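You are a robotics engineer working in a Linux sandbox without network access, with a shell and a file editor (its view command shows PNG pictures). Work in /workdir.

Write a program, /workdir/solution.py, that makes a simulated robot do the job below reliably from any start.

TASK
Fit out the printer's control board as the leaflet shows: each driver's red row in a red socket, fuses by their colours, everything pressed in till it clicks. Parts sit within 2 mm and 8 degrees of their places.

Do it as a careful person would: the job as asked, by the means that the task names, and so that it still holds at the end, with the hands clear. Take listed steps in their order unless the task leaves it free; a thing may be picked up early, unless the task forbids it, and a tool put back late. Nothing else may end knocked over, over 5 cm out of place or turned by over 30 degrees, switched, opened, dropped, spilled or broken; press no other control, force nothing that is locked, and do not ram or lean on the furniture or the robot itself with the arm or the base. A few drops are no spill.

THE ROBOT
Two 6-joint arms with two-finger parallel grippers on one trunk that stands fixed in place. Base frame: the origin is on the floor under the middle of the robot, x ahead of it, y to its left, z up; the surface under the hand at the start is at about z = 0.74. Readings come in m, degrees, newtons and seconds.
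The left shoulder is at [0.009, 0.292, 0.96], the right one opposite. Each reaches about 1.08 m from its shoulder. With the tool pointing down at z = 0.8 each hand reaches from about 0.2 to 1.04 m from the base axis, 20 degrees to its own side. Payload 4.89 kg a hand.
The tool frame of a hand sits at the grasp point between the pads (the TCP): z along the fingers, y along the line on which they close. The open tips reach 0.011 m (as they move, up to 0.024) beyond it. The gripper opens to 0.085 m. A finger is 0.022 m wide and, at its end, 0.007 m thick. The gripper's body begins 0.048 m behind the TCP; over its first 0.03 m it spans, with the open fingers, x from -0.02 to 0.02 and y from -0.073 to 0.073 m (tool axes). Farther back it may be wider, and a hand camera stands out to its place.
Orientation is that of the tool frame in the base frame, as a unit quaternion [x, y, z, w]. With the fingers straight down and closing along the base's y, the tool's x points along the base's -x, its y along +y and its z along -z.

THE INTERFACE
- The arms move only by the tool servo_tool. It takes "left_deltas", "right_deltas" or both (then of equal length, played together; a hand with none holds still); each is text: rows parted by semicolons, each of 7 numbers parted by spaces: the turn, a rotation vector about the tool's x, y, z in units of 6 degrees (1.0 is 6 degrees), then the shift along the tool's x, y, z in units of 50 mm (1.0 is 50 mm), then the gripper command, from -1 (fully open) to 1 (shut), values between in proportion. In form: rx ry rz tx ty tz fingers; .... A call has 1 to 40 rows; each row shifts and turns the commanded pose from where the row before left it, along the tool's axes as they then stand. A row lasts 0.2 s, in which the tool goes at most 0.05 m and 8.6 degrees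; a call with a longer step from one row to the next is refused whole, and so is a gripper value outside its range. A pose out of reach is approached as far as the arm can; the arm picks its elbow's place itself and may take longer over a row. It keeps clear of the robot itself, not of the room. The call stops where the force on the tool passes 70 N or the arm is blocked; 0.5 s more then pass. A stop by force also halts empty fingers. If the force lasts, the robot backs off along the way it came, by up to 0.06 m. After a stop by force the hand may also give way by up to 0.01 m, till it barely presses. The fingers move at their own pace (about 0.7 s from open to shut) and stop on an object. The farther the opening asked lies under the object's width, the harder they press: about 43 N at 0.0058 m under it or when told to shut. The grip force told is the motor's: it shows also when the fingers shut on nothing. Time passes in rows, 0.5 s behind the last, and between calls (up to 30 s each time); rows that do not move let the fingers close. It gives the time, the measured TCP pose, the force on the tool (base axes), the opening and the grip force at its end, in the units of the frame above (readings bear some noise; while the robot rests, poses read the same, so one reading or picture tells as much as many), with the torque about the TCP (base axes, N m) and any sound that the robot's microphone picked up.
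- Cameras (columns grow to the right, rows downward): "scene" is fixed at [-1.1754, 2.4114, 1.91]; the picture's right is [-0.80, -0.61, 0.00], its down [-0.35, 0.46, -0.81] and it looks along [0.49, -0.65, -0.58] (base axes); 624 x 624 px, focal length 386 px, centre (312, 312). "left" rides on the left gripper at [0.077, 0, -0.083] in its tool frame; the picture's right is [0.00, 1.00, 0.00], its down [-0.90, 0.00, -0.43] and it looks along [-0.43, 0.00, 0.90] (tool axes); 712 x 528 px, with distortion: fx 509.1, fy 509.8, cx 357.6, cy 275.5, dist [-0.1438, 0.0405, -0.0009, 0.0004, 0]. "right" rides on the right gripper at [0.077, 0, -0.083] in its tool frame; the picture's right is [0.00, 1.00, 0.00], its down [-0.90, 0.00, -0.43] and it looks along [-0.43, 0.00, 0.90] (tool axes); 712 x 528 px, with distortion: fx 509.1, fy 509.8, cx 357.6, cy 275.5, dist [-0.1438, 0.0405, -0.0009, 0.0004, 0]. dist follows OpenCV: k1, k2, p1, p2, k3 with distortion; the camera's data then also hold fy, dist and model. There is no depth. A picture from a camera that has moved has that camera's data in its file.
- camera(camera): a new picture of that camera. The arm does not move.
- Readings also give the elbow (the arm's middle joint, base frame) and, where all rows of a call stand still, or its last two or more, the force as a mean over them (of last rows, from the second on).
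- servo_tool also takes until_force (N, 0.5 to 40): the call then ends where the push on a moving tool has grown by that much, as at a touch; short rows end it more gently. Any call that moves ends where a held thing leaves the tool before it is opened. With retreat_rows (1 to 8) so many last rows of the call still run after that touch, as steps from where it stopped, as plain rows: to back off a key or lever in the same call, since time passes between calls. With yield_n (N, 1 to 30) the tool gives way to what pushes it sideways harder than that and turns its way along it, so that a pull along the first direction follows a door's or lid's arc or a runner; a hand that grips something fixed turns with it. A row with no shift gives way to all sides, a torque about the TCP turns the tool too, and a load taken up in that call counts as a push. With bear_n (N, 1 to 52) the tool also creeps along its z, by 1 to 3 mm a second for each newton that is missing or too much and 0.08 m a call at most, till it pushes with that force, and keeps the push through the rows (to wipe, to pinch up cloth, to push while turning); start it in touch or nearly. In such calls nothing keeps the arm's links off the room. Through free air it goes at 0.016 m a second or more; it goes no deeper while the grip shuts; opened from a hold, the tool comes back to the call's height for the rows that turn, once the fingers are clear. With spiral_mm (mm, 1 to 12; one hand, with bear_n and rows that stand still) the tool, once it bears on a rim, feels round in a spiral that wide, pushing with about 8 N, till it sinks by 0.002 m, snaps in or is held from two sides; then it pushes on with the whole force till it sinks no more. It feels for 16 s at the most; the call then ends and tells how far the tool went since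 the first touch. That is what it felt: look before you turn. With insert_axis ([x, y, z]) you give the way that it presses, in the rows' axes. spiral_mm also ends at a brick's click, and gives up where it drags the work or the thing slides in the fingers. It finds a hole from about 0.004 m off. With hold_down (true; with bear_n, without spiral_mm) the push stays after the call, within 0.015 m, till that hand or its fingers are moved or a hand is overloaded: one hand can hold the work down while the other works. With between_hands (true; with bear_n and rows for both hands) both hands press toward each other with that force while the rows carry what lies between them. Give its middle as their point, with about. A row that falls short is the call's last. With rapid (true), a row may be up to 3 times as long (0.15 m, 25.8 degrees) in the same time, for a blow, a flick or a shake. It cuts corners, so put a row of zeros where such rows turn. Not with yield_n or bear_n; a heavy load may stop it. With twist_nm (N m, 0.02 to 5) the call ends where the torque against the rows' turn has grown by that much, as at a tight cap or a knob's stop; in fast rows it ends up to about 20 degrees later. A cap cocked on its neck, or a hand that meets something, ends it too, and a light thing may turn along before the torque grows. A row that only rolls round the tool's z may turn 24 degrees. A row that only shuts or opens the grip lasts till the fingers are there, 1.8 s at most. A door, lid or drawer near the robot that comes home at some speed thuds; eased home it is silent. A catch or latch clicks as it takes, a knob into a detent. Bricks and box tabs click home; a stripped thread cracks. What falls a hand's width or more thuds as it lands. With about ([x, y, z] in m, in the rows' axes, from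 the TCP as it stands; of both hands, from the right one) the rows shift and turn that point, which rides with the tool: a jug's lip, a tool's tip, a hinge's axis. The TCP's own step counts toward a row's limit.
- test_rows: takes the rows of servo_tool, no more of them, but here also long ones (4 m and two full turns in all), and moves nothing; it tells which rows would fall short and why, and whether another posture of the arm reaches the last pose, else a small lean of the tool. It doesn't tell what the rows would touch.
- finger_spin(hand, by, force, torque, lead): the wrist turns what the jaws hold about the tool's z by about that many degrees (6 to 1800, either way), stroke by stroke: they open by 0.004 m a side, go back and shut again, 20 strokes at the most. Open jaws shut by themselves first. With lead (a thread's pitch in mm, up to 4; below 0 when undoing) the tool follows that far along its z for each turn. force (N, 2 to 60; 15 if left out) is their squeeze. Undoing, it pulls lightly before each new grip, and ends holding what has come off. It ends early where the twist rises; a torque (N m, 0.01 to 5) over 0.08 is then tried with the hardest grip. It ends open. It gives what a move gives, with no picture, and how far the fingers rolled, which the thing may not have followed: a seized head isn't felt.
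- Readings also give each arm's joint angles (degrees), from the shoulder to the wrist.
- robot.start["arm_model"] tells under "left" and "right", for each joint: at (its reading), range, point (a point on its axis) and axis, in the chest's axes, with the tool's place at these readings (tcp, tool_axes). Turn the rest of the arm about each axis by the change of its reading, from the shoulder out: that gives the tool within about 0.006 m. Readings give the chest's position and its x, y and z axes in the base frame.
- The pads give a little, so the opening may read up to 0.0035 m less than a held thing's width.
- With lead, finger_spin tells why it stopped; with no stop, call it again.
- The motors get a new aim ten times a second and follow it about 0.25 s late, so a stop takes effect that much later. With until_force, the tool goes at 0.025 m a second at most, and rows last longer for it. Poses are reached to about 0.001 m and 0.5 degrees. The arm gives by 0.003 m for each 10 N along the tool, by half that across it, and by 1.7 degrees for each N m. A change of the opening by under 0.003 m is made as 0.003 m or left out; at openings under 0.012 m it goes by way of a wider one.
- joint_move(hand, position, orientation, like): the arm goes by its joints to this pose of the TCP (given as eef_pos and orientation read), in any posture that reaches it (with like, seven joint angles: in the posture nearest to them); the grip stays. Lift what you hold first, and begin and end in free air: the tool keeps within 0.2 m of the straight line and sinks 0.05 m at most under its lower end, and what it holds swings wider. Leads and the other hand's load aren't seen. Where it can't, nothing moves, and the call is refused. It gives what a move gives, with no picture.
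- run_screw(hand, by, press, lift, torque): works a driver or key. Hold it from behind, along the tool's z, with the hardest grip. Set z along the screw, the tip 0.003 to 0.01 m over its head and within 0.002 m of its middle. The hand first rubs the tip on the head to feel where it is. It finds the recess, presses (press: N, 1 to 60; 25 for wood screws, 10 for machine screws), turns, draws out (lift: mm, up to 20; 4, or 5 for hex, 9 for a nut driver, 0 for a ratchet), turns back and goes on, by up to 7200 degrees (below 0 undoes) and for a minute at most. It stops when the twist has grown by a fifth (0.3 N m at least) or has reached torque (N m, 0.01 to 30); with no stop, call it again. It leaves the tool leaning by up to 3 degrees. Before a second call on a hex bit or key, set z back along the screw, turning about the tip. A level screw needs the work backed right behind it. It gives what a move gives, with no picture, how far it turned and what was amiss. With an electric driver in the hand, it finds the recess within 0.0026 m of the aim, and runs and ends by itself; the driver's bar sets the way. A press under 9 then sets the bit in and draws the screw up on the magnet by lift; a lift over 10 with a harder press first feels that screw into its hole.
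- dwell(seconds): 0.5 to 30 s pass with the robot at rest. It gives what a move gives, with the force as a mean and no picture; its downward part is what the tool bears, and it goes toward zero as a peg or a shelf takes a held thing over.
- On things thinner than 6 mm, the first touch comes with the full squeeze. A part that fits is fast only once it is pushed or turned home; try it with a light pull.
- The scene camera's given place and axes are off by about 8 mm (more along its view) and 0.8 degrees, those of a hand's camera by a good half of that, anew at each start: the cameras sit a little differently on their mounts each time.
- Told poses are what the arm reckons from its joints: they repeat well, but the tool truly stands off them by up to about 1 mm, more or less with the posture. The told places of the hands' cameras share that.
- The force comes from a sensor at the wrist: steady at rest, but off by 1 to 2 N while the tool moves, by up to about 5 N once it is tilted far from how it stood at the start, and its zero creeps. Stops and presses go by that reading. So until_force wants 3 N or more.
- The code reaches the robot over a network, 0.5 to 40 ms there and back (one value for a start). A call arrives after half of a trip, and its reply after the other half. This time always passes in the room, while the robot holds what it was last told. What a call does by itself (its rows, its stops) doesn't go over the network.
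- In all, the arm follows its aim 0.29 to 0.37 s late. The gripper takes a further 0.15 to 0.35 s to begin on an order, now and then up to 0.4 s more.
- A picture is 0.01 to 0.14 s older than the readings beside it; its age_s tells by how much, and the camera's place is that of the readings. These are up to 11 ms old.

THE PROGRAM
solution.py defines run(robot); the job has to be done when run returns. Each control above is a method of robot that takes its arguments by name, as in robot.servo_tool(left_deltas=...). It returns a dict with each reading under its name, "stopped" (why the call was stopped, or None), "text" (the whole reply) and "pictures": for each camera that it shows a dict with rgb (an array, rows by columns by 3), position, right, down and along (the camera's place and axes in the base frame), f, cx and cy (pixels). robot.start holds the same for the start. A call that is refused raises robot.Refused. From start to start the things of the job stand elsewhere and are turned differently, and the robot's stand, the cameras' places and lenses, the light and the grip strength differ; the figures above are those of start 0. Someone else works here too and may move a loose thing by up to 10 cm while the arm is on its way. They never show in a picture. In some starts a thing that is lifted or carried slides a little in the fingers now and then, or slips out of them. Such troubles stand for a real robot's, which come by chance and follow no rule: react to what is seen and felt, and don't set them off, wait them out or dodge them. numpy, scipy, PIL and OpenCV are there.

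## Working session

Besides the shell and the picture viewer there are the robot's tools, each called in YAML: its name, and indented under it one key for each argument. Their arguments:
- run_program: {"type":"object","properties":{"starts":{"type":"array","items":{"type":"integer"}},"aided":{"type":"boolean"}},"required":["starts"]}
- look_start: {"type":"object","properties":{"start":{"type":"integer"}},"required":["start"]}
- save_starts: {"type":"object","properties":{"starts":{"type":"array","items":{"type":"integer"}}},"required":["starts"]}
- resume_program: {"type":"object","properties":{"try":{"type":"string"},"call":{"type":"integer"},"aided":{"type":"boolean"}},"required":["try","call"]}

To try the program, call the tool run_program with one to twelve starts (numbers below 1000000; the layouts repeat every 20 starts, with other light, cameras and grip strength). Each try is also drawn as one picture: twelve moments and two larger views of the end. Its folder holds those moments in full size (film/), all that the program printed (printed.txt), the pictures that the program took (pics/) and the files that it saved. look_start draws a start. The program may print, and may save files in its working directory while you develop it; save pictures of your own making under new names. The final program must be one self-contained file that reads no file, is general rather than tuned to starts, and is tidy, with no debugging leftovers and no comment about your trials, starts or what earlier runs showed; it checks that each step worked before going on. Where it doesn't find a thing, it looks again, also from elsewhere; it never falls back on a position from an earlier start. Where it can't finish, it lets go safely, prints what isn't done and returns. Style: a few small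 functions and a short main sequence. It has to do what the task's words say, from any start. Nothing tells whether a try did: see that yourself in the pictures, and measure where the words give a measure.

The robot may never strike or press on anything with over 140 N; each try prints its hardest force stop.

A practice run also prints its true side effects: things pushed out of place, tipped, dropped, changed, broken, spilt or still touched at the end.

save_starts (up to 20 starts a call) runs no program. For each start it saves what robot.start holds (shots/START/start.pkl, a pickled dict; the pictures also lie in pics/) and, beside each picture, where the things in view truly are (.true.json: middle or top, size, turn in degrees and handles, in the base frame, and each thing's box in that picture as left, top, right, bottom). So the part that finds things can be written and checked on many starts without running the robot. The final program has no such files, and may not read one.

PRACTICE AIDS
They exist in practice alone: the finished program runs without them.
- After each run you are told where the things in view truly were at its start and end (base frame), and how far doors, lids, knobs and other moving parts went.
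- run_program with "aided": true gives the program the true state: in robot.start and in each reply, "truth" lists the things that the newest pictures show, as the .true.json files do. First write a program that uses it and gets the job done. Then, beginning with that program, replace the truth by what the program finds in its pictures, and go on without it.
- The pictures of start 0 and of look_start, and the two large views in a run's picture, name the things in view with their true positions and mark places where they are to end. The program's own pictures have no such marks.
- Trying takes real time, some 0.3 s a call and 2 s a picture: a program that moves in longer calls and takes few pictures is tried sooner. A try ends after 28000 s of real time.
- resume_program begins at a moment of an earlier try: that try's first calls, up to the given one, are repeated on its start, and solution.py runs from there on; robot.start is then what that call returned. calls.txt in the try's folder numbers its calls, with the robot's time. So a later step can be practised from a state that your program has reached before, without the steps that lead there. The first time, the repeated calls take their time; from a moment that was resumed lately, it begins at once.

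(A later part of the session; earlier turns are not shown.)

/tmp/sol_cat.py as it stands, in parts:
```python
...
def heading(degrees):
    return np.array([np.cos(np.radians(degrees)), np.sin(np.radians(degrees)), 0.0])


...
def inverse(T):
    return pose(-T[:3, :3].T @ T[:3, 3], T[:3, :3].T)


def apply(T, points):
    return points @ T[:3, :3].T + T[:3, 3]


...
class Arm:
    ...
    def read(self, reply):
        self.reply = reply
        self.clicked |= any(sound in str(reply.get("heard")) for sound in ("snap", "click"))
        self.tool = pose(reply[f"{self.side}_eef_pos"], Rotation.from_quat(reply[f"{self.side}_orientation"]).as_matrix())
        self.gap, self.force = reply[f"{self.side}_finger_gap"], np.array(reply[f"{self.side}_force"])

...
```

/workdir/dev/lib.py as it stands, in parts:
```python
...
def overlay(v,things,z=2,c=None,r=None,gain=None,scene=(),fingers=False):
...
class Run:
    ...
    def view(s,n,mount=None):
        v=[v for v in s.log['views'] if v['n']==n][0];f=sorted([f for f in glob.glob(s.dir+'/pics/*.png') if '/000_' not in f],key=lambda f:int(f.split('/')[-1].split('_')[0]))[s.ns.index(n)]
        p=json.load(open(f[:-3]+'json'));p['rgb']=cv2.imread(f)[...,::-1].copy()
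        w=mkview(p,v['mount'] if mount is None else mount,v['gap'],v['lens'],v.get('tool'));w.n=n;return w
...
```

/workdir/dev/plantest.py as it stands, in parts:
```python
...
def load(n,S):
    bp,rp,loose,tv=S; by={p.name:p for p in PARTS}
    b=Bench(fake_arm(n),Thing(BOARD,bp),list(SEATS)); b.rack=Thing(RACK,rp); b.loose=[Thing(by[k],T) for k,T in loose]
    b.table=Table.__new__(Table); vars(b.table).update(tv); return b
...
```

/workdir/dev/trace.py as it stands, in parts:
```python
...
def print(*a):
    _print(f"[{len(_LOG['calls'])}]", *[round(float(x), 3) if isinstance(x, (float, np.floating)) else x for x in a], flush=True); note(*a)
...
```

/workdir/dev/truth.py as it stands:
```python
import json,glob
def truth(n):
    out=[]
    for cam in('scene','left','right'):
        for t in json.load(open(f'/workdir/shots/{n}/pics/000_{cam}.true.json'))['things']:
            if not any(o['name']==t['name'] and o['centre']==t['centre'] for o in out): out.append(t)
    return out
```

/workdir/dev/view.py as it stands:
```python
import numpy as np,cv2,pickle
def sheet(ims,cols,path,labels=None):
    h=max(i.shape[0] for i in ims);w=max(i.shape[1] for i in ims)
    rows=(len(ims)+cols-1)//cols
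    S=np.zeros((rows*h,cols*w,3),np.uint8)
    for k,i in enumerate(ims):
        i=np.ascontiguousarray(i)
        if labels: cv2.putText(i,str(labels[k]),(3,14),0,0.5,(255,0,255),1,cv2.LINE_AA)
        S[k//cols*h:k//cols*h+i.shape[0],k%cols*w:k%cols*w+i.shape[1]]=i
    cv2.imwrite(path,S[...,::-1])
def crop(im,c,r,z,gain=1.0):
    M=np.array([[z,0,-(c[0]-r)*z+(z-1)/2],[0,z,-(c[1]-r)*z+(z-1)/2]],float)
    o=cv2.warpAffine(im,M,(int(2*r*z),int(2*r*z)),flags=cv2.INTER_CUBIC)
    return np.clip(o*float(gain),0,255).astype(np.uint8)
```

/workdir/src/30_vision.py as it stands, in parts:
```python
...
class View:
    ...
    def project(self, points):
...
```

run_program:
  starts: [13,15,16]
  aided: true

```text
start 13: the program ran to its end; ended at 3105 s after 1306 calls; force stops 0; side effects: none; picture: runs/035_start13/film.png
truly, at the start (base frame, m): control unit middle [0.838, -0.191, 0.786], turned -96.0 degrees; stepper driver middle [0.721, -0.163, 0.747], turned 117.0 degrees; stepper driver middle [0.769, 0.025, 0.747], turned -45.0 degrees; stepper driver middle [0.839, -0.006, 0.747], turned 75.0 degrees; stepper driver middle [0.978, -0.056, 0.747], turned 73.0 degrees; stepper driver middle [0.922, -0.056, 0.747], turned 23.0 degrees; red fuse middle [0.86, -0.385, 0.742], turned 57.0 degrees; blue fuse middle [0.694, -0.224, 0.742], turned 7.0 degrees; yellow fuse middle [0.777, -0.374, 0.745], turned -135.0 degrees; relay middle [0.684, -0.5, 0.748], turned -93.0 degrees; terminal plug middle [0.942, -0.336, 0.746], turned 49.0 degrees; fan mount middle [0.659, -0.091, 0.747], turned -85.0 degrees; red tape gun middle [0.816, 0.159, 0.769], turned 10.0 degrees; fuse rack middle [0.739, -0.362, 0.745], turned -87.0 degrees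; shipping carton right bottom flap middle [0.7, 0.365, 0.744], turned to -0.0 degrees (shut 90.0, open 0.0)
truly, at the end (base frame, m): control unit middle [0.838, -0.191, 0.786], turned -96.0 degrees; stepper driver middle [0.864, -0.137, 0.807], turned -96.0 degrees; stepper driver middle [0.861, -0.165, 0.807], turned -97.0 degrees; stepper driver middle [0.858, -0.193, 0.807], turned -97.0 degrees; stepper driver middle [0.852, -0.249, 0.807], turned -96.0 degrees; stepper driver middle [0.855, -0.221, 0.807], turned -96.0 degrees; red fuse middle [0.822, -0.114, 0.805], turned 84.0 degrees; blue fuse middle [0.819, -0.14, 0.805], turned -96.0 degrees; yellow fuse middle [0.816, -0.166, 0.805], turned -96.0 degrees; relay middle [0.81, -0.2, 0.81], turned -96.0 degrees; terminal plug middle [0.798, -0.259, 0.805], turned -96.0 degrees; terminal plug middle [0.801, -0.229, 0.805], turned -97.0 degrees; fan mount middle [0.858, -0.193, 0.834], turned 84.0 degrees; fuse rack middle [0.739, -0.362, 0.745], turned -87.0 degrees; control board leaflet middle [1.107, -0.316, 0.873], turned -87.0 degrees; shipping carton left bottom flap middle [0.7, 0.575, 0.748], turned to 0.0 degrees (shut 90.0, open 0.0)
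truly, parts that move: shipping carton right bottom flap turns from 90 (shut) to 0 (open) degrees: -0 at the start, -0 to -0 on the way, -0 at the end; shipping carton left bottom flap turns from 90 (shut) to 0 (open) degrees: 0 at the start, 0 to 0 on the way, 0 at the end; shipping carton right wall turns from 90 (shut) to 0 (open) degrees: 2 at the start, 2 to 2 on the way, 2 at the end; shipping carton right top flap turns from 90 (shut) to 0 (open) degrees: -0 at the start, -0 to -0 on the way, -0 at the end; shipping carton back bottom flap turns from 90 (shut) to 0 (open) degrees: 0 at the start, 0 to 0 on the way, 0 at the end; shipping carton back wall turns from 90 (shut) to 0 (open) degrees: 178 at the start, 178 to 178 on the way, 178 at the end
[116] driver: TEST left in the mouth
[384] driver: TEST left in the mouth
[568] red fuse: TEST left in the mouth
[725] yellow fuse: TEST left in the mouth
[830] relay: TEST left in the mouth
[986] plug: TEST left in the mouth
[1111] plug: TEST left in the mouth
[1201] fan mount: TEST left in the mouth
[1214] fan mount: the board is not to be seen
[1227] fan mount: the board is not to be seen
[1240] fan mount: the board is not to be seen
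[1253] fan mount: the board is not to be seen
[1266] fan mount: the board is not to be seen
[1279] fan mount: the board is not to be seen
[1292] fan mount: the board is not to be seen
[1305] fan mount: the board is not to be seen
[1306] Stopped: the fan mount could not be fitted. Not fitted: fan mount.
[1306] cpu 805.725

start 15: the program ran to its end; ended at 3913 s after 1637 calls; force stops 0; side effects: none; picture: runs/035_start15/film.png
truly, at the start (base frame, m): control unit middle [0.833, -0.243, 0.786], turned -111.0 degrees; stepper driver middle [0.637, -0.165, 0.747], turned -45.0 degrees; stepper driver middle [0.72, -0.051, 0.747], turned -138.0 degrees; stepper driver middle [0.69, -0.132, 0.747], turned -45.0 degrees; stepper driver middle [0.81, -0.101, 0.747], turned -116.0 degrees; stepper driver middle [0.963, -0.055, 0.747], turned 164.0 degrees; red fuse middle [0.904, -0.447, 0.742], turned 83.0 degrees; blue fuse middle [0.797, -0.401, 0.745], turned 23.0 degrees; yellow fuse middle [0.767, -0.468, 0.742], turned -113.0 degrees; relay middle [0.643, -0.486, 0.748], turned 151.0 degrees; terminal plug middle [0.968, -0.25, 0.746], turned -121.0 degrees; terminal plug middle [0.952, -0.383, 0.746], turned 138.0 degrees; fan mount middle [0.696, -0.3, 0.747], turned -93.0 degrees; red tape gun middle [0.816, 0.109, 0.769], turned 10.0 degrees; shipping carton right bottom flap middle [0.7, 0.315, 0.744], turned to -0.0 degrees (shut 90.0, open 0.0); shipping carton right wall middle [0.782, 0.315, 0.744], turned to 2.0 degrees (shut 90.0, open 0.0)
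truly, at the end (base frame, m): control unit middle [0.833, -0.244, 0.786], turned -111.0 degrees; stepper driver middle [0.872, -0.199, 0.807], turned -111.0 degrees; stepper driver middle [0.852, -0.251, 0.807], turned -111.0 degrees; stepper driver middle [0.862, -0.225, 0.807], turned -112.0 degrees; stepper driver middle [0.842, -0.277, 0.807], turned -111.0 degrees; stepper driver middle [0.831, -0.303, 0.807], turned -112.0 degrees; red fuse middle [0.837, -0.166, 0.805], turned -111.0 degrees; blue fuse middle [0.828, -0.19, 0.805], turned -111.0 degrees; yellow fuse middle [0.818, -0.214, 0.805], turned -111.0 degrees; relay middle [0.804, -0.245, 0.81], turned -111.0 degrees; terminal plug middle [0.777, -0.299, 0.805], turned -111.0 degrees; terminal plug middle [0.788, -0.271, 0.805], turned -111.0 degrees; fan mount middle [0.852, -0.251, 0.834], turned 69.0 degrees; fuse rack middle [0.825, -0.397, 0.745], turned -90.0 degrees; control board leaflet middle [1.12, -0.319, 0.873], turned -96.0 degrees; shipping carton left bottom flap middle [0.7, 0.525, 0.748], turned to 0.0 degrees (shut 90.0, open 0.0)
truly, parts that move: shipping carton right bottom flap turns from 90 (shut) to 0 (open) degrees: -0 at the start, -0 to -0 on the way, -0 at the end; shipping carton right wall turns from 90 (shut) to 0 (open) degrees: 2 at the start, 2 to 2 on the way, 2 at the end; shipping carton back wall turns from 90 (shut) to 0 (open) degrees: 178 at the start, 178 to 178 on the way, 178 at the end; shipping carton left bottom flap turns from 90 (shut) to 0 (open) degrees: 0 at the start, 0 to 0 on the way, 0 at the end; shipping carton back top flap turns from 90 (shut) to 0 (open) degrees: 0 at the start, 0 to 0 on the way, 0 at the end; shipping carton right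 top flap turns from 90 (shut) to 0 (open) degrees: -0 at the start, -0 to -0 on the way, -0 at the end; shipping carton back bottom flap turns from 90 (shut) to 0 (open) degrees: 0 at the start, 0 to 0 on the way, 0 at the end
[97] driver: TEST left in the mouth
[344] driver: TEST left in the mouth
[416] driver: it is not in the fingers
[584] red fuse: TEST left in the mouth
[755] yellow fuse: TEST left in the mouth
[826] relay: it is not in the fingers
[916] relay: TEST left in the mouth
[1079] plug: TEST left in the mouth
[1223] plug: it does not go in
[1371] plug: TEST left in the mouth
[1481] fan mount: TEST left in the mouth
[1524] fan mount: the board is not where it was
[1540] fan mount: the board is not where it was
[1556] fan mount: the board is not where it was
[1572] fan mount: the board is not where it was
[1588] fan mount: the board is not where it was
[1604] fan mount: the board is not where it was
[1620] fan mount: the board is not where it was
[1636] fan mount: the board is not where it was
[1637] Stopped: the fan mount could not be fitted. Not fitted: fan mount.
[1637] cpu 1007.799

start 16: the program ran to its end; ended at 1982 s after 830 calls; force stops 0; side effects: none; picture: runs/035_start16/film.png
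truly, at the start (base frame, m): control unit middle [0.829, -0.26, 0.786], turned -167.0 degrees; stepper driver middle [0.687, -0.096, 0.747], turned -36.0 degrees; stepper driver middle [0.823, -0.047, 0.747], turned 62.0 degrees; stepper driver middle [0.855, -0.103, 0.747], turned 9.0 degrees; stepper driver middle [0.758, -0.024, 0.747], turned -49.0 degrees; stepper driver middle [0.911, -0.153, 0.747], turned 28.0 degrees; red fuse middle [0.979, -0.516, 0.742], turned -29.0 degrees; blue fuse middle [0.769, -0.357, 0.742], turned 60.0 degrees; yellow fuse middle [0.81, -0.492, 0.742], turned 53.0 degrees; relay middle [0.93, -0.411, 0.748], turned 170.0 degrees; terminal plug middle [0.646, -0.482, 0.746], turned -68.0 degrees; terminal plug middle [0.856, -0.5, 0.746], turned -122.0 degrees; fan mount middle [0.646, -0.256, 0.747], turned 110.0 degrees; red tape gun middle [0.816, 0.109, 0.769], turned 10.0 degrees
truly, at the end (base frame, m): control unit middle [0.829, -0.26, 0.786], turned -167.0 degrees; stepper driver middle [0.889, -0.267, 0.807], turned -167.0 degrees; stepper driver middle [0.834, -0.279, 0.807], turned -167.0 degrees; stepper driver middle [0.807, -0.286, 0.807], turned -167.0 degrees; stepper driver middle [0.861, -0.273, 0.807], turned -167.0 degrees; stepper driver middle [0.779, -0.292, 0.807], turned -167.0 degrees; red fuse middle [1.063, -0.527, 0.742], turned -20.0 degrees; blue fuse middle [0.769, -0.357, 0.742], turned 60.0 degrees; yellow fuse middle [0.81, -0.492, 0.742], turned 53.0 degrees; relay middle [0.93, -0.411, 0.748], turned 170.0 degrees; terminal plug middle [0.646, -0.482, 0.746], turned -68.0 degrees; terminal plug middle [0.856, -0.5, 0.746], turned -122.0 degrees; fan mount middle [0.646, -0.256, 0.747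], turned 110.0 degrees; control board leaflet middle [1.106, -0.283, 0.873], turned -90.0 degrees; fuse rack middle [0.802, -0.42, 0.745], turned -90.0 degrees; red tape gun middle [0.816, 0.109, 0.769], turned 10.0 degrees
truly, parts that move: shipping carton right bottom flap turns from 90 (shut) to 0 (open) degrees: -0 at the start, -0 to -0 on the way, -0 at the end; shipping carton right wall turns from 90 (shut) to 0 (open) degrees: 2 at the start, 2 to 2 on the way, 2 at the end; shipping carton back top flap turns from 90 (shut) to 0 (open) degrees: 0 at the start, 0 to 0 on the way, 0 at the end; shipping carton right top flap turns from 90 (shut) to 0 (open) degrees: -0 at the start, -0 to -0 on the way, -0 at the end
[101] driver: TEST left in the mouth
[380] driver: TEST left in the mouth
[532] red fuse: it is not in the fingers
[570] red fuse: it is not to be seen
[607] red fuse: it is not to be seen
[644] red fuse: it is not to be seen
[681] red fuse: it is not to be seen
[718] red fuse: it is not to be seen
[755] red fuse: it is not to be seen
[792] red fuse: it is not to be seen
[829] red fuse: it is not to be seen
[830] Stopped: the red fuse could not be fitted. Not fitted: red fuse, blue fuse, yellow fuse, relay, plug, plug, fan mount.
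[830] cpu 500.084
```

```bash
cd /workdir; grep -n "board \[" runs/035_start13/notes.txt | tail -12 | cut -c1-170; echo; awk -F'[][]' '$2>=1481 && $2<=1545' runs/035_start15/notes.txt | cut -c1-170 | head -50; echo; awk -F'[][]' '$2>=515 && $2<=572' runs/035_start16/notes.txt | cut -c1-170 | head -50
```

```text
630:[1270] board [1108.33 -190.5   783.08] 2.733 [   0.29 2056.95    0.2  1046.6 ]
631:[1273] board [1176.43 -170.79  779.5 ] -125.371 [    0.1  -1014.17     0.16 -2510.44]
632:[1276] board [ 836.61 -190.55  783.7 ] -96.516 [    0.45 11795.37     0.16  7536.22]
633:[1279] board [1094.9   -85.43  795.69] -113.039 [   0.16 1206.92    0.17 -361.88]
635:[1283] board [1108.17 -190.93  782.91] 2.759 [   0.29 2034.42    0.23  864.58]
636:[1286] board [1186.13 -151.52  789.5 ] 48.481 [    0.13 -1026.89     0.12 -1196.94]
637:[1289] board [ 837.38 -190.58  783.86] -96.439 [    0.44 12034.4      0.16  7408.89]
638:[1292] board [1109.27  -90.46  785.42] 70.033 [   0.19 1112.31    0.14   80.55]
640:[1296] board [1108.7  -188.66  782.44] 2.696 [   0.19  900.06    0.3  2017.14]
641:[1299] board [1178.14 -163.98  786.81] -129.202 [    0.1   -860.06     0.11 -1826.32]
642:[1302] board [ 837.43 -191.01  784.15] -96.478 [    0.44 11807.57     0.16  7409.35]
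643:[1305] board [1111.24  -90.11  782.39] 68.73 [   0.19 1388.34    0.15  289.22]

[1481] fan mount: TEST left in the mouth
[1485] board [ 833.18 -243.56  784.38] -111.507 [   0.37 5627.23    0.18 1223.93]
[1488] board [ 833.28 -243.54  782.95] -111.508 [    0.42  2303.91     0.18 -3353.39]
[1491] board [ 833.05 -244.12  784.21] -111.422 [    0.47 14370.75     0.29  9324.1 ]
[1497] refit [0.29 0.66 2.02] 0.351
[1515] hint -1.555 fan mount [739.86 268.16 747.3 ] tilt 0.0 xz 0.00 yz 0.00 yaw 176.0 low -0.0
[1515] rack thing [ 825.54 -396.97  745.01] tilt 0.0 xz 0.00 yz 0.00 yaw 90.4 low -1.0 [0.63 0.14 0.1  0.11 0.14] [13.14 11.51  9.41  8.3   7.81]
[1524] refit [ 0.02 -0.07  0.02] 0.326
[1524] fan mount: the board is not where it was
[1528] board [ 833.15 -243.34  784.59] -111.605 [   0.37 5521.73    0.15 1371.59]
[1531] board [ 833.15 -243.5   782.73] -111.643 [    0.43  2025.29     0.17 -3354.47]
[1534] board [ 832.75 -244.53  783.3 ] -111.457 [    0.47 14480.24     0.27  9275.38]
[1540] refit [0.79 0.71 2.72] 0.348
[1540] fan mount: the board is not where it was
[1544] board [ 832.92 -243.53  784.36] -111.658 [   0.37 5497.86    0.14  695.43]

[522] refit [-0.62 -0.29  0.15] 0.573
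[522] confirm 0.895 [-0.03  0.05  0.2 ]
[522] == checkpoint red fuse
[528] raw 1.126 red fuse [ 979.91 -516.48  743.52] tilt 88.1 xz -1.00 yz 0.00 yaw 151.0 low 1.0
[528] inspect 1.126 red fuse [ 979.91 -516.48  742.51] tilt 88.1 xz -1.00 yz 0.00 yaw 151.0 low 0.0 [-0.19 -0.21  0.12]
[528] plan 12.788 19.0 3.118 3.0 red fuse [ 663.21 -101.17  742.5 ] tilt 88.0 xz -1.00 yz 0.00 yaw 179.6 low 0.0
[530] lower [-0.94  0.31  3.05] [-0.9  0.7  2.6] stopped in row 30 (right hand): the force on the tool changed by as much as was 
[532] closed 0.0 19.0 [-0.7  0.7  2. ] [-0.94  0.31 -0.35] 34.1
[532] red fuse: it is not in the fingers
[536] board [ 829.77 -259.48  785.97] -167.145 [    0.64 21613.16     0.25 10209.18]
[542] refit [ 0.1  -0.06  0.66] 0.6
[560] part 1.315 plug [ 646.51 -481.29  745.63] tilt 89.6 xz -0.00 yz 1.00 yaw -158.0 low -0.0
[560] part 1.238 relay [ 930.   -411.8   747.75] tilt 91.1 xz -0.02 yz 1.00 yaw 80.9 low -0.5
[560] part 1.199 blue fuse [ 768.86 -358.12  742.43] tilt 87.8 xz -1.00 yz -0.00 yaw -120.8 low -0.1
[560] part 1.181 plug [ 856.68 -499.94  745.57] tilt 89.5 xz -0.00 yz 1.00 yaw 148.4 low -0.1
[560] part 1.17 fan mount [ 646.46 -255.86  747.92] tilt 1.4 xz 0.00 yz -0.02 yaw -70.6 low -0.1
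[560] part 1.153 yellow fuse [ 810.08 -492.04  742.28] tilt 87.7 xz -1.00 yz 0.01 yaw -128.3 low -0.3
[560] hint -1.344 relay [966.01  97.86 747.75] tilt 90.0 xz 0.00 yz 1.00 yaw -0.0 low -0.0
[560] hint -1.769 relay [778.56 248.71 751.  ] tilt 90.0 xz -1.00 yz 0.00 yaw 0.0 low -0.0
[560] hint -1.794 yellow fuse [ 898.82 -707.71  742.5 ] tilt 88.0 xz -1.00 yz 0.00 yaw 90.0 low 0.0
[560] hint -1.8 yellow fuse [ 736.1  -712.18  742.5 ] tilt 88.0 xz -1.00 yz 0.00 yaw 60.0 low 0.0
[560] hint -1.82 yellow fuse [ 935.29 -696.75  742.5 ] tilt 88.0 xz -1.00 yz 0.00 yaw 105.0 low -0.0
[560] hint -1.824 yellow fuse [ 971.86 -690.99  742.5 ] tilt 88.0 xz -1.00 yz 0.00 yaw 150.0 low 0.0
[560] hint -1.831 yellow fuse [ 996.61 -689.43  742.5 ] tilt 88.0 xz -1.00 yz 0.00 yaw 90.0 low -0.0
[560] hint -1.833 yellow fuse [ 973.02 -710.77  742.5 ] tilt 88.0 xz -1.00 yz 0.00 yaw 120.0 low -0.0
[560] hint -1.861 fan mount [931.09 162.78 747.3 ] tilt 0.0 xz 0.00 yz 0.00 yaw 36.0 low 0.0
[560] hint -1.874 yellow fuse [ 988.41 -705.33  742.5 ] tilt 88.0 xz -1.00 yz 0.00 yaw -105.0 low 0.0
[560] rack thing [ 801.87 -420.52  745.  ] tilt 0.0 xz 0.00 yz 0.00 yaw 90.0 low -1.0 [0.57 0.13 0.11 0.09 0.08] [12.39 10.84  8.67  8.38  7.99]
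[570] refit [ 0.11 -0.4   0.09] 0.584
[570] == checkpoint red fuse
[570] red fuse: it is not to be seen
```

View /workdir/runs/035_start16/film.png

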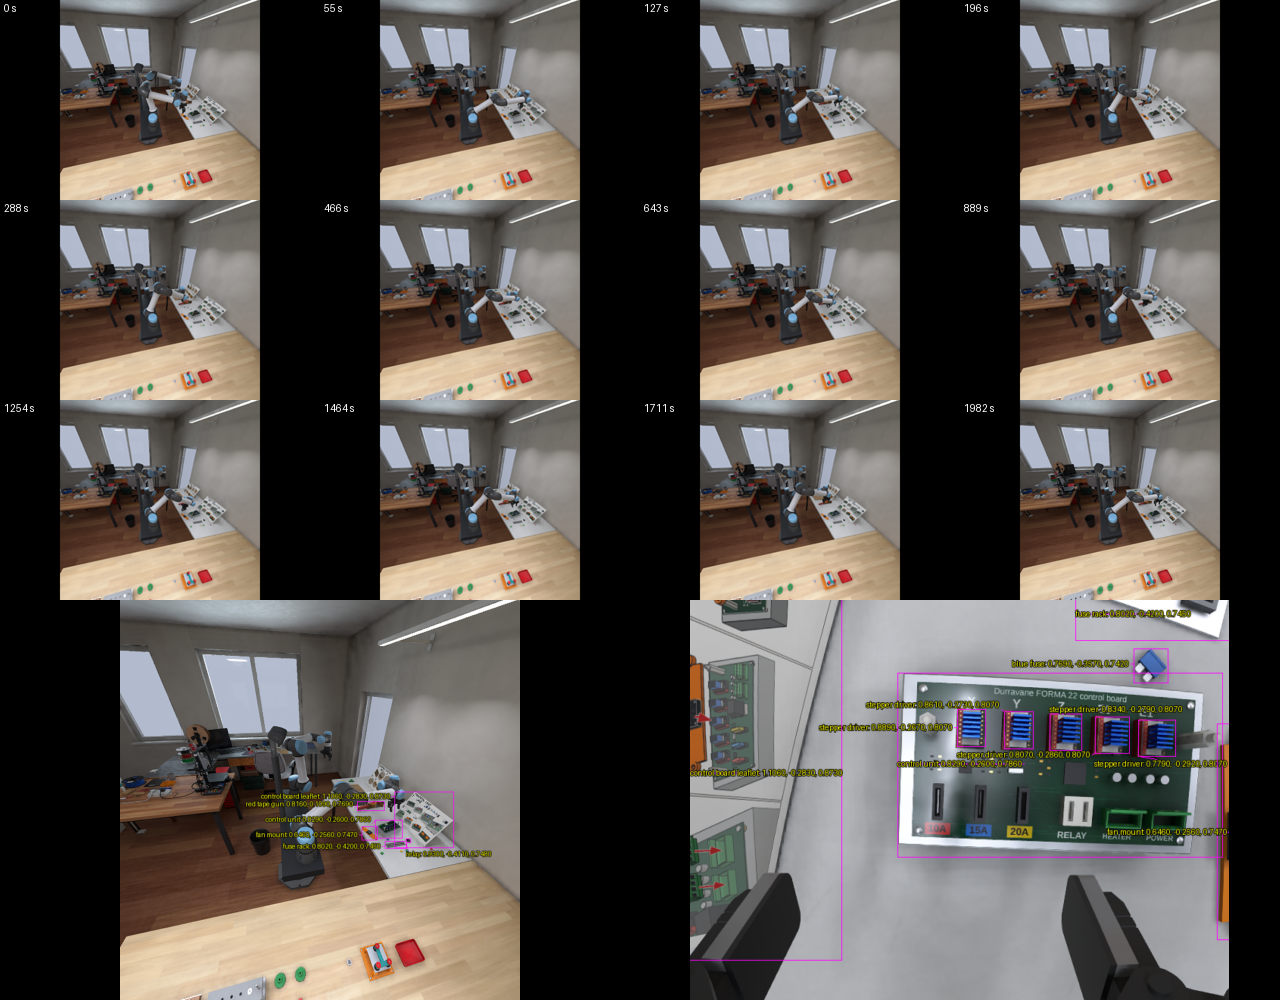

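```bash
cd /workdir; cat > /tmp/t.py <<'E'
exec(open('/workdir/dev/lib.py').read())
R=Run('035_start16'); ims=[]
S=R.log['states'][570]; print({k:v for k,v in S['table'].items() if k in('pose','ends','back','yaw')})
seen={}
for n in [n for n in R.ns if 542<n<=560]:
    v=R.view(n); ims.append(overlay(v,[],0.7))
    for x in R.calls[n-1][2].get('truth',[]): seen[x['name']]=x
    print(n,v.project(np.array([1.063,-0.527,0.742])))
for k,x in seen.items():
    if 'leaflet' in k or 'red fuse' in k: print(x)
cv2.imwrite('v/a.png',np.vstack([np.hstack(ims[:3]),np.hstack(ims[3:6])])[...,::-1])
E
python3 /tmp/t.py
```

```text
{'yaw': np.float64(0.13315850624608316), 'pose': array([[ 1.  , -0.  ,  0.  ,  0.59],
       [ 0.  ,  1.  ,  0.  , -0.26],
       [ 0.  ,  0.  ,  1.  ,  0.74],
       [ 0.  ,  0.  ,  0.  ,  1.  ]]), 'ends': array([-0.42,  0.4 ]), 'back': 0.41}
545 [206.35 949.96]
548 [429.96 772.13]
551 [684.73 567.13]
554 [585.11 218.53]
557 [556.83 579.91]
560 [683.39 789.96]
{'name': 'red fuse', 'centre': [1.063, -0.527, 0.742], 'size': [0.006, 0.019, 0.019], 'yaw': -20.0, 'tilt': 88, 'foot_top_z': [0.739, 0.746]}
{'name': 'control board leaflet', 'centre': [1.106, -0.283, 0.873], 'size': [0.42, 0.193, 0.265], 'yaw': -90.0, 'tilt': 0, 'foot_top_z': [0.74, 1.005]}
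```

View /workdir/v/a.png

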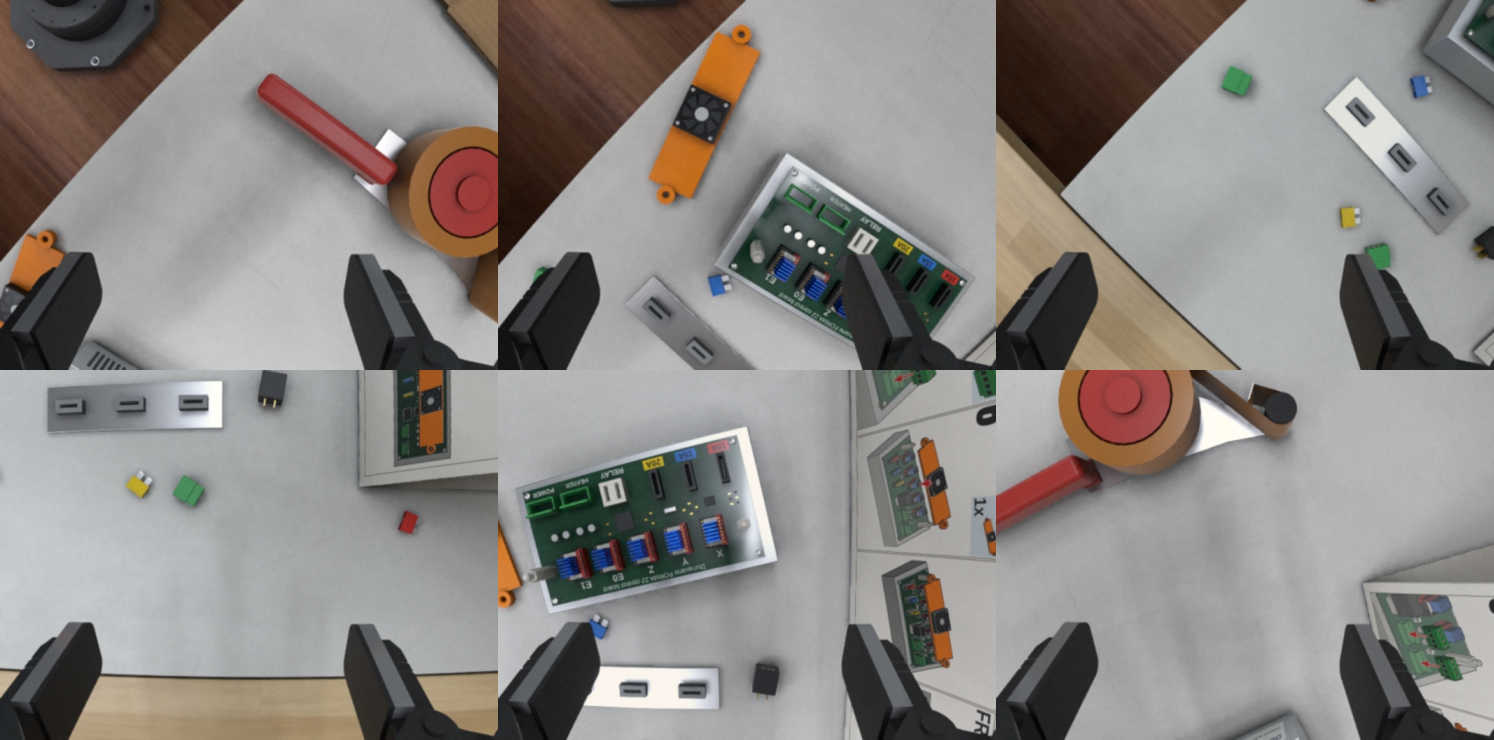

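```bash
cd /workdir; cat > dev/moved.py <<'E'
# jumps of things between truth sightings while far from the hand: the mover's doings
import glob,pickle,numpy as np,sys,os
for d in sorted(glob.glob('/workdir/runs/0[23]*')):
    if not os.path.exists(d+'/trace.pkl'): continue
    L=pickle.load(open(d+'/trace.pkl','rb')); notes=open(d+'/notes.txt').read().splitlines() if os.path.exists(d+'/notes.txt') else []
    for k,l in enumerate(notes):
        if ' closed 0.0' in l or ' closed 0.1 ' in l:
            n=int(l[1:l.index(']')]); ins=[x for x in notes[:k] if '] inspect' in x][-1]
            p=np.array(ins[ins.index('[',3)+1:ins.index(']',8)].split(),float)/1e3; name=ins.split()[3 if ins.split()[3] not in('red','blue','yellow','fan') else 4]
            before=[x for c in L['calls'][:n] for x in c[2].get('truth',[]) if name in x['name']]
            after=[x for c in L['calls'][n:n+45] for x in c[2].get('truth',[]) if name in x['name']]
            new={tuple(x['centre']) for x in after if all(np.linalg.norm(np.subtract(x['centre'],b['centre']))>0.004 for b in before)}
            lf=[x for c in L['calls'] for x in c[2].get('truth',[]) if 'leaflet' in x['name']][:1]
            print(d[-12:],n,name,p[:2].round(3),[(c,round(np.linalg.norm(c-p),3)) for c in sorted(new,key=lambda c:np.linalg.norm(c-p))[:1]],[(x['centre'][:2],x['yaw']) for x in lf])
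E
python3 dev/moved.py 2>&1 | sed 's/np.float64//g' | cut -c1-170
```

```text
s/020_start2 312 fuse [ 0.845 -0.527] [((0.769, -0.54, 0.782), (0.086))] [([1.098, -0.353], -87.0)]
s/020_start5 158 driver [0.717 0.219] [((0.716, 0.226, 0.752), (0.007))] [([0.775, 0.789], -45.0)]
s/020_start7 112 driver [0.739 0.007] [((0.795, -0.018, 0.855), (0.122))] [([1.108, -0.098], -89.0)]
s/020_start9 552 fuse [ 0.795 -0.298] [((0.788, -0.301, 0.853), (0.107))] [([1.115, -0.213], -80.0)]
/024_start13 831 fuse [ 0.86  -0.386] [((0.774, -0.235, 0.854), (0.206))] [([1.107, -0.316], -87.0)]
/024_start17 103 driver [0.763 0.066] [((0.666, 0.014, 0.747), (0.11))] [([1.101, -0.103], -88.0)]
s/024_start3 188 driver [ 0.794 -0.002] [((0.857, -0.012, 0.86), (0.126))] [([1.112, -0.096], -93.0)]
s/025_start4 103 driver [0.745 0.02 ] [((0.702, -0.051, 0.755), (0.083))] [([1.075, -0.256], -85.0)]
s/026_start9 76 driver [ 0.669 -0.109] [] [([1.115, -0.213], -80.0)]
s/028_start2 207 driver [ 0.738 -0.166] [] [([1.098, -0.353], -87.0)]
/028_start21 357 fuse [ 0.927 -0.402] [] [([1.148, -0.221], -79.0)]
/028_start32 115 driver [ 0.708 -0.062] [] [([1.115, -0.219], -91.0)]
/028_start32 573 fuse [ 0.943 -0.293] [] [([1.115, -0.219], -91.0)]
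/028_start34 466 fuse [0.753 0.313] [] [([0.97, 0.667], -39.0)]
/029_start26 557 fuse [ 0.868 -0.287] [] [([1.135, -0.136], -98.0)]
/029_start26 604 fuse [ 0.867 -0.282] [] [([1.135, -0.136], -98.0)]
/029_start26 652 fuse [ 0.86  -0.284] [] [([1.135, -0.136], -98.0)]
/029_start26 700 fuse [ 0.852 -0.286] [] [([1.135, -0.136], -98.0)]
/029_start26 748 fuse [ 0.842 -0.288] [] [([1.135, -0.136], -98.0)]
/029_start26 796 fuse [ 0.831 -0.288] [] [([1.135, -0.136], -98.0)]
/029_start26 844 fuse [ 0.823 -0.288] [] [([1.135, -0.136], -98.0)]
/029_start26 893 fuse [ 0.812 -0.287] [] [([1.135, -0.136], -98.0)]
/029_start26 941 fuse [ 0.803 -0.288] [] [([1.135, -0.136], -98.0)]
/029_start32 414 fuse [ 0.943 -0.293] [] [([1.115, -0.219], -91.0)]
/029_start35 308 driver [ 0.81 -0.1 ] [] [([1.12, -0.319], -96.0)]
/031_start17 308 driver [0.665 0.011] [] [([1.101, -0.103], -88.0)]
/032_start26 20 fuse [ 0.868 -0.287] [] [([1.135, -0.136], -98.0)]
/032_start26 69 fuse [ 0.857 -0.287] [] [([1.135, -0.136], -98.0)]
/032_start26 117 fuse [ 0.829 -0.286] [] [([1.135, -0.136], -98.0)]
/032_start26 165 fuse [ 0.821 -0.285] [] [([1.135, -0.136], -98.0)]
/035_start16 532 fuse [ 0.98  -0.516] [] [([1.106, -0.283], -90.0)]
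```

```bash
cd /workdir; cat > /tmp/t.py <<'E'
exec(open('/workdir/dev/lib.py').read())
import os
done=set()
for d in sorted(glob.glob('runs/0[23]*'))[::-1]:
    if not os.path.exists(d+'/trace.pkl'): continue
    s=int(d.split('start')[1].split('_')[0])%20
    if s in done: continue
    L=pickle.load(open(d+'/trace.pkl','rb')); sc=[n for n in L['notes'] if n[1]=='scene']
    lf=[x for c in L['calls'] for x in c[2].get('truth',[]) if 'leaflet' in x['name']][:1]
    if not sc or not lf: continue
    done.add(s); T=sc[0][3]['table']; x=lf[0]; Ti=inverse(T['pose'])
    c=np.array(x['centre']); feet=[apply(Ti,c+k*0.21*heading(x['yaw'])-x['size'][1]/2*heading(x['yaw']+90))[:2] for k in(-1,1)]
    P=np.array([apply(Ti,t[2][:3,3])[:2] for t in sc[0][2] if t[0]])
    print(s,x['size'],'foot',np.round(feet,3).tolist(),'back',round(T['back'],3),'parts depth',P[:,0].max().round(2),'side',P[:,1].min().round(2),P[:,1].max().round(2),'ends',T['ends'])
E
python3 /tmp/t.py | sort -n
```

```text
0 [0.42, 0.193, 0.265] foot [[0.397, 0.245], [0.386, -0.174]] back 0.41 parts depth 0.35 side -0.28 0.21 ends [-0.4   0.46]
1 [0.42, 0.193, 0.265] foot [[0.364, 0.142], [0.447, -0.27]] back 0.41 parts depth 0.32 side -0.25 0.23 ends [-0.4   0.45]
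2 [0.42, 0.193, 0.265] foot [[0.39, 0.112], [0.412, -0.307]] back 0.41 parts depth 0.35 side -0.36 0.24 ends [-0.41  0.45]
3 [0.42, 0.193, 0.265] foot [[0.432, 0.273], [0.407, -0.146]] back 0.41 parts depth 0.34 side -0.35 0.21 ends [-0.41  0.49]
4 [0.42, 0.193, 0.265] foot [[0.365, 0.132], [0.399, -0.287]] back 0.41 parts depth 0.33 side -0.31 0.21 ends [-0.43  0.49]
5 [0.42, 0.193, 0.265] foot [[0.409, 0.336], [0.41, -0.084]] back 0.41 parts depth 0.34 side -0.34 0.25 ends [-0.4   0.48]
6 [0.42, 0.193, 0.265] foot [[0.469, 0.244], [0.409, -0.172]] back 0.41 parts depth 0.25 side -0.13 -0.13 ends [-0.41  0.42]
7 [0.42, 0.193, 0.265] foot [[0.408, 0.282], [0.418, -0.138]] back 0.41 parts depth 0.35 side -0.25 0.23 ends [-0.41  0.49]
8 [0.42, 0.193, 0.265] foot [[0.424, 0.235], [0.41, -0.185]] back 0.41 parts depth 0.36 side -0.3 0.18 ends [-0.41  0.49]
9 [0.42, 0.193, 0.265] foot [[0.383, 0.123], [0.456, -0.291]] back 0.41 parts depth 0.36 side -0.34 0.21 ends [-0.43  0.46]
10 [0.42, 0.193, 0.265] foot [[0.436, 0.276], [0.414, -0.143]] back 0.41 parts depth 0.34 side -0.21 0.26 ends [-0.38  0.48]
11 [0.42, 0.193, 0.265] foot [[0.422, 0.151], [0.433, -0.269]] back 0.41 parts depth 0.36 side -0.3 0.23 ends [-0.43  0.48]
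12 [0.42, 0.193, 0.265] foot [[0.428, 0.177], [0.42, -0.243]] back 0.41 parts depth 0.38 side -0.29 0.24 ends [-0.39  0.47]
13 [0.42, 0.193, 0.265] foot [[0.402, 0.079], [0.423, -0.341]] back 0.41 parts depth 0.38 side -0.31 0.22 ends [-0.43  0.48]
14 [0.42, 0.193, 0.265] foot [[0.392, 0.1], [0.438, -0.318]] back 0.41 parts depth 0.35 side -0.32 0.2 ends [-0.41  0.49]
15 [0.42, 0.193, 0.265] foot [[0.448, 0.145], [0.406, -0.273]] back 0.41 parts depth 0.38 side -0.25 0.2 ends [-0.43  0.47]
16 [0.42, 0.193, 0.265] foot [[0.41, 0.188], [0.413, -0.232]] back 0.41 parts depth 0.39 side -0.26 0.24 ends [-0.42  0.49]
17 [0.42, 0.193, 0.265] foot [[0.401, 0.225], [0.413, -0.195]] back 0.41 parts depth 0.37 side -0.32 0.21 ends [-0.45  0.47]
18 [0.42, 0.193, 0.265] foot [[0.395, 0.133], [0.392, -0.287]] back 0.41 parts depth 0.33 side -0.21 0.25 ends [-0.41  0.49]
19 [0.42, 0.193, 0.265] foot [[0.393, 0.153], [0.428, -0.266]] back 0.41 parts depth 0.34 side -0.31 0.22 ends [-0.42  0.49]
```

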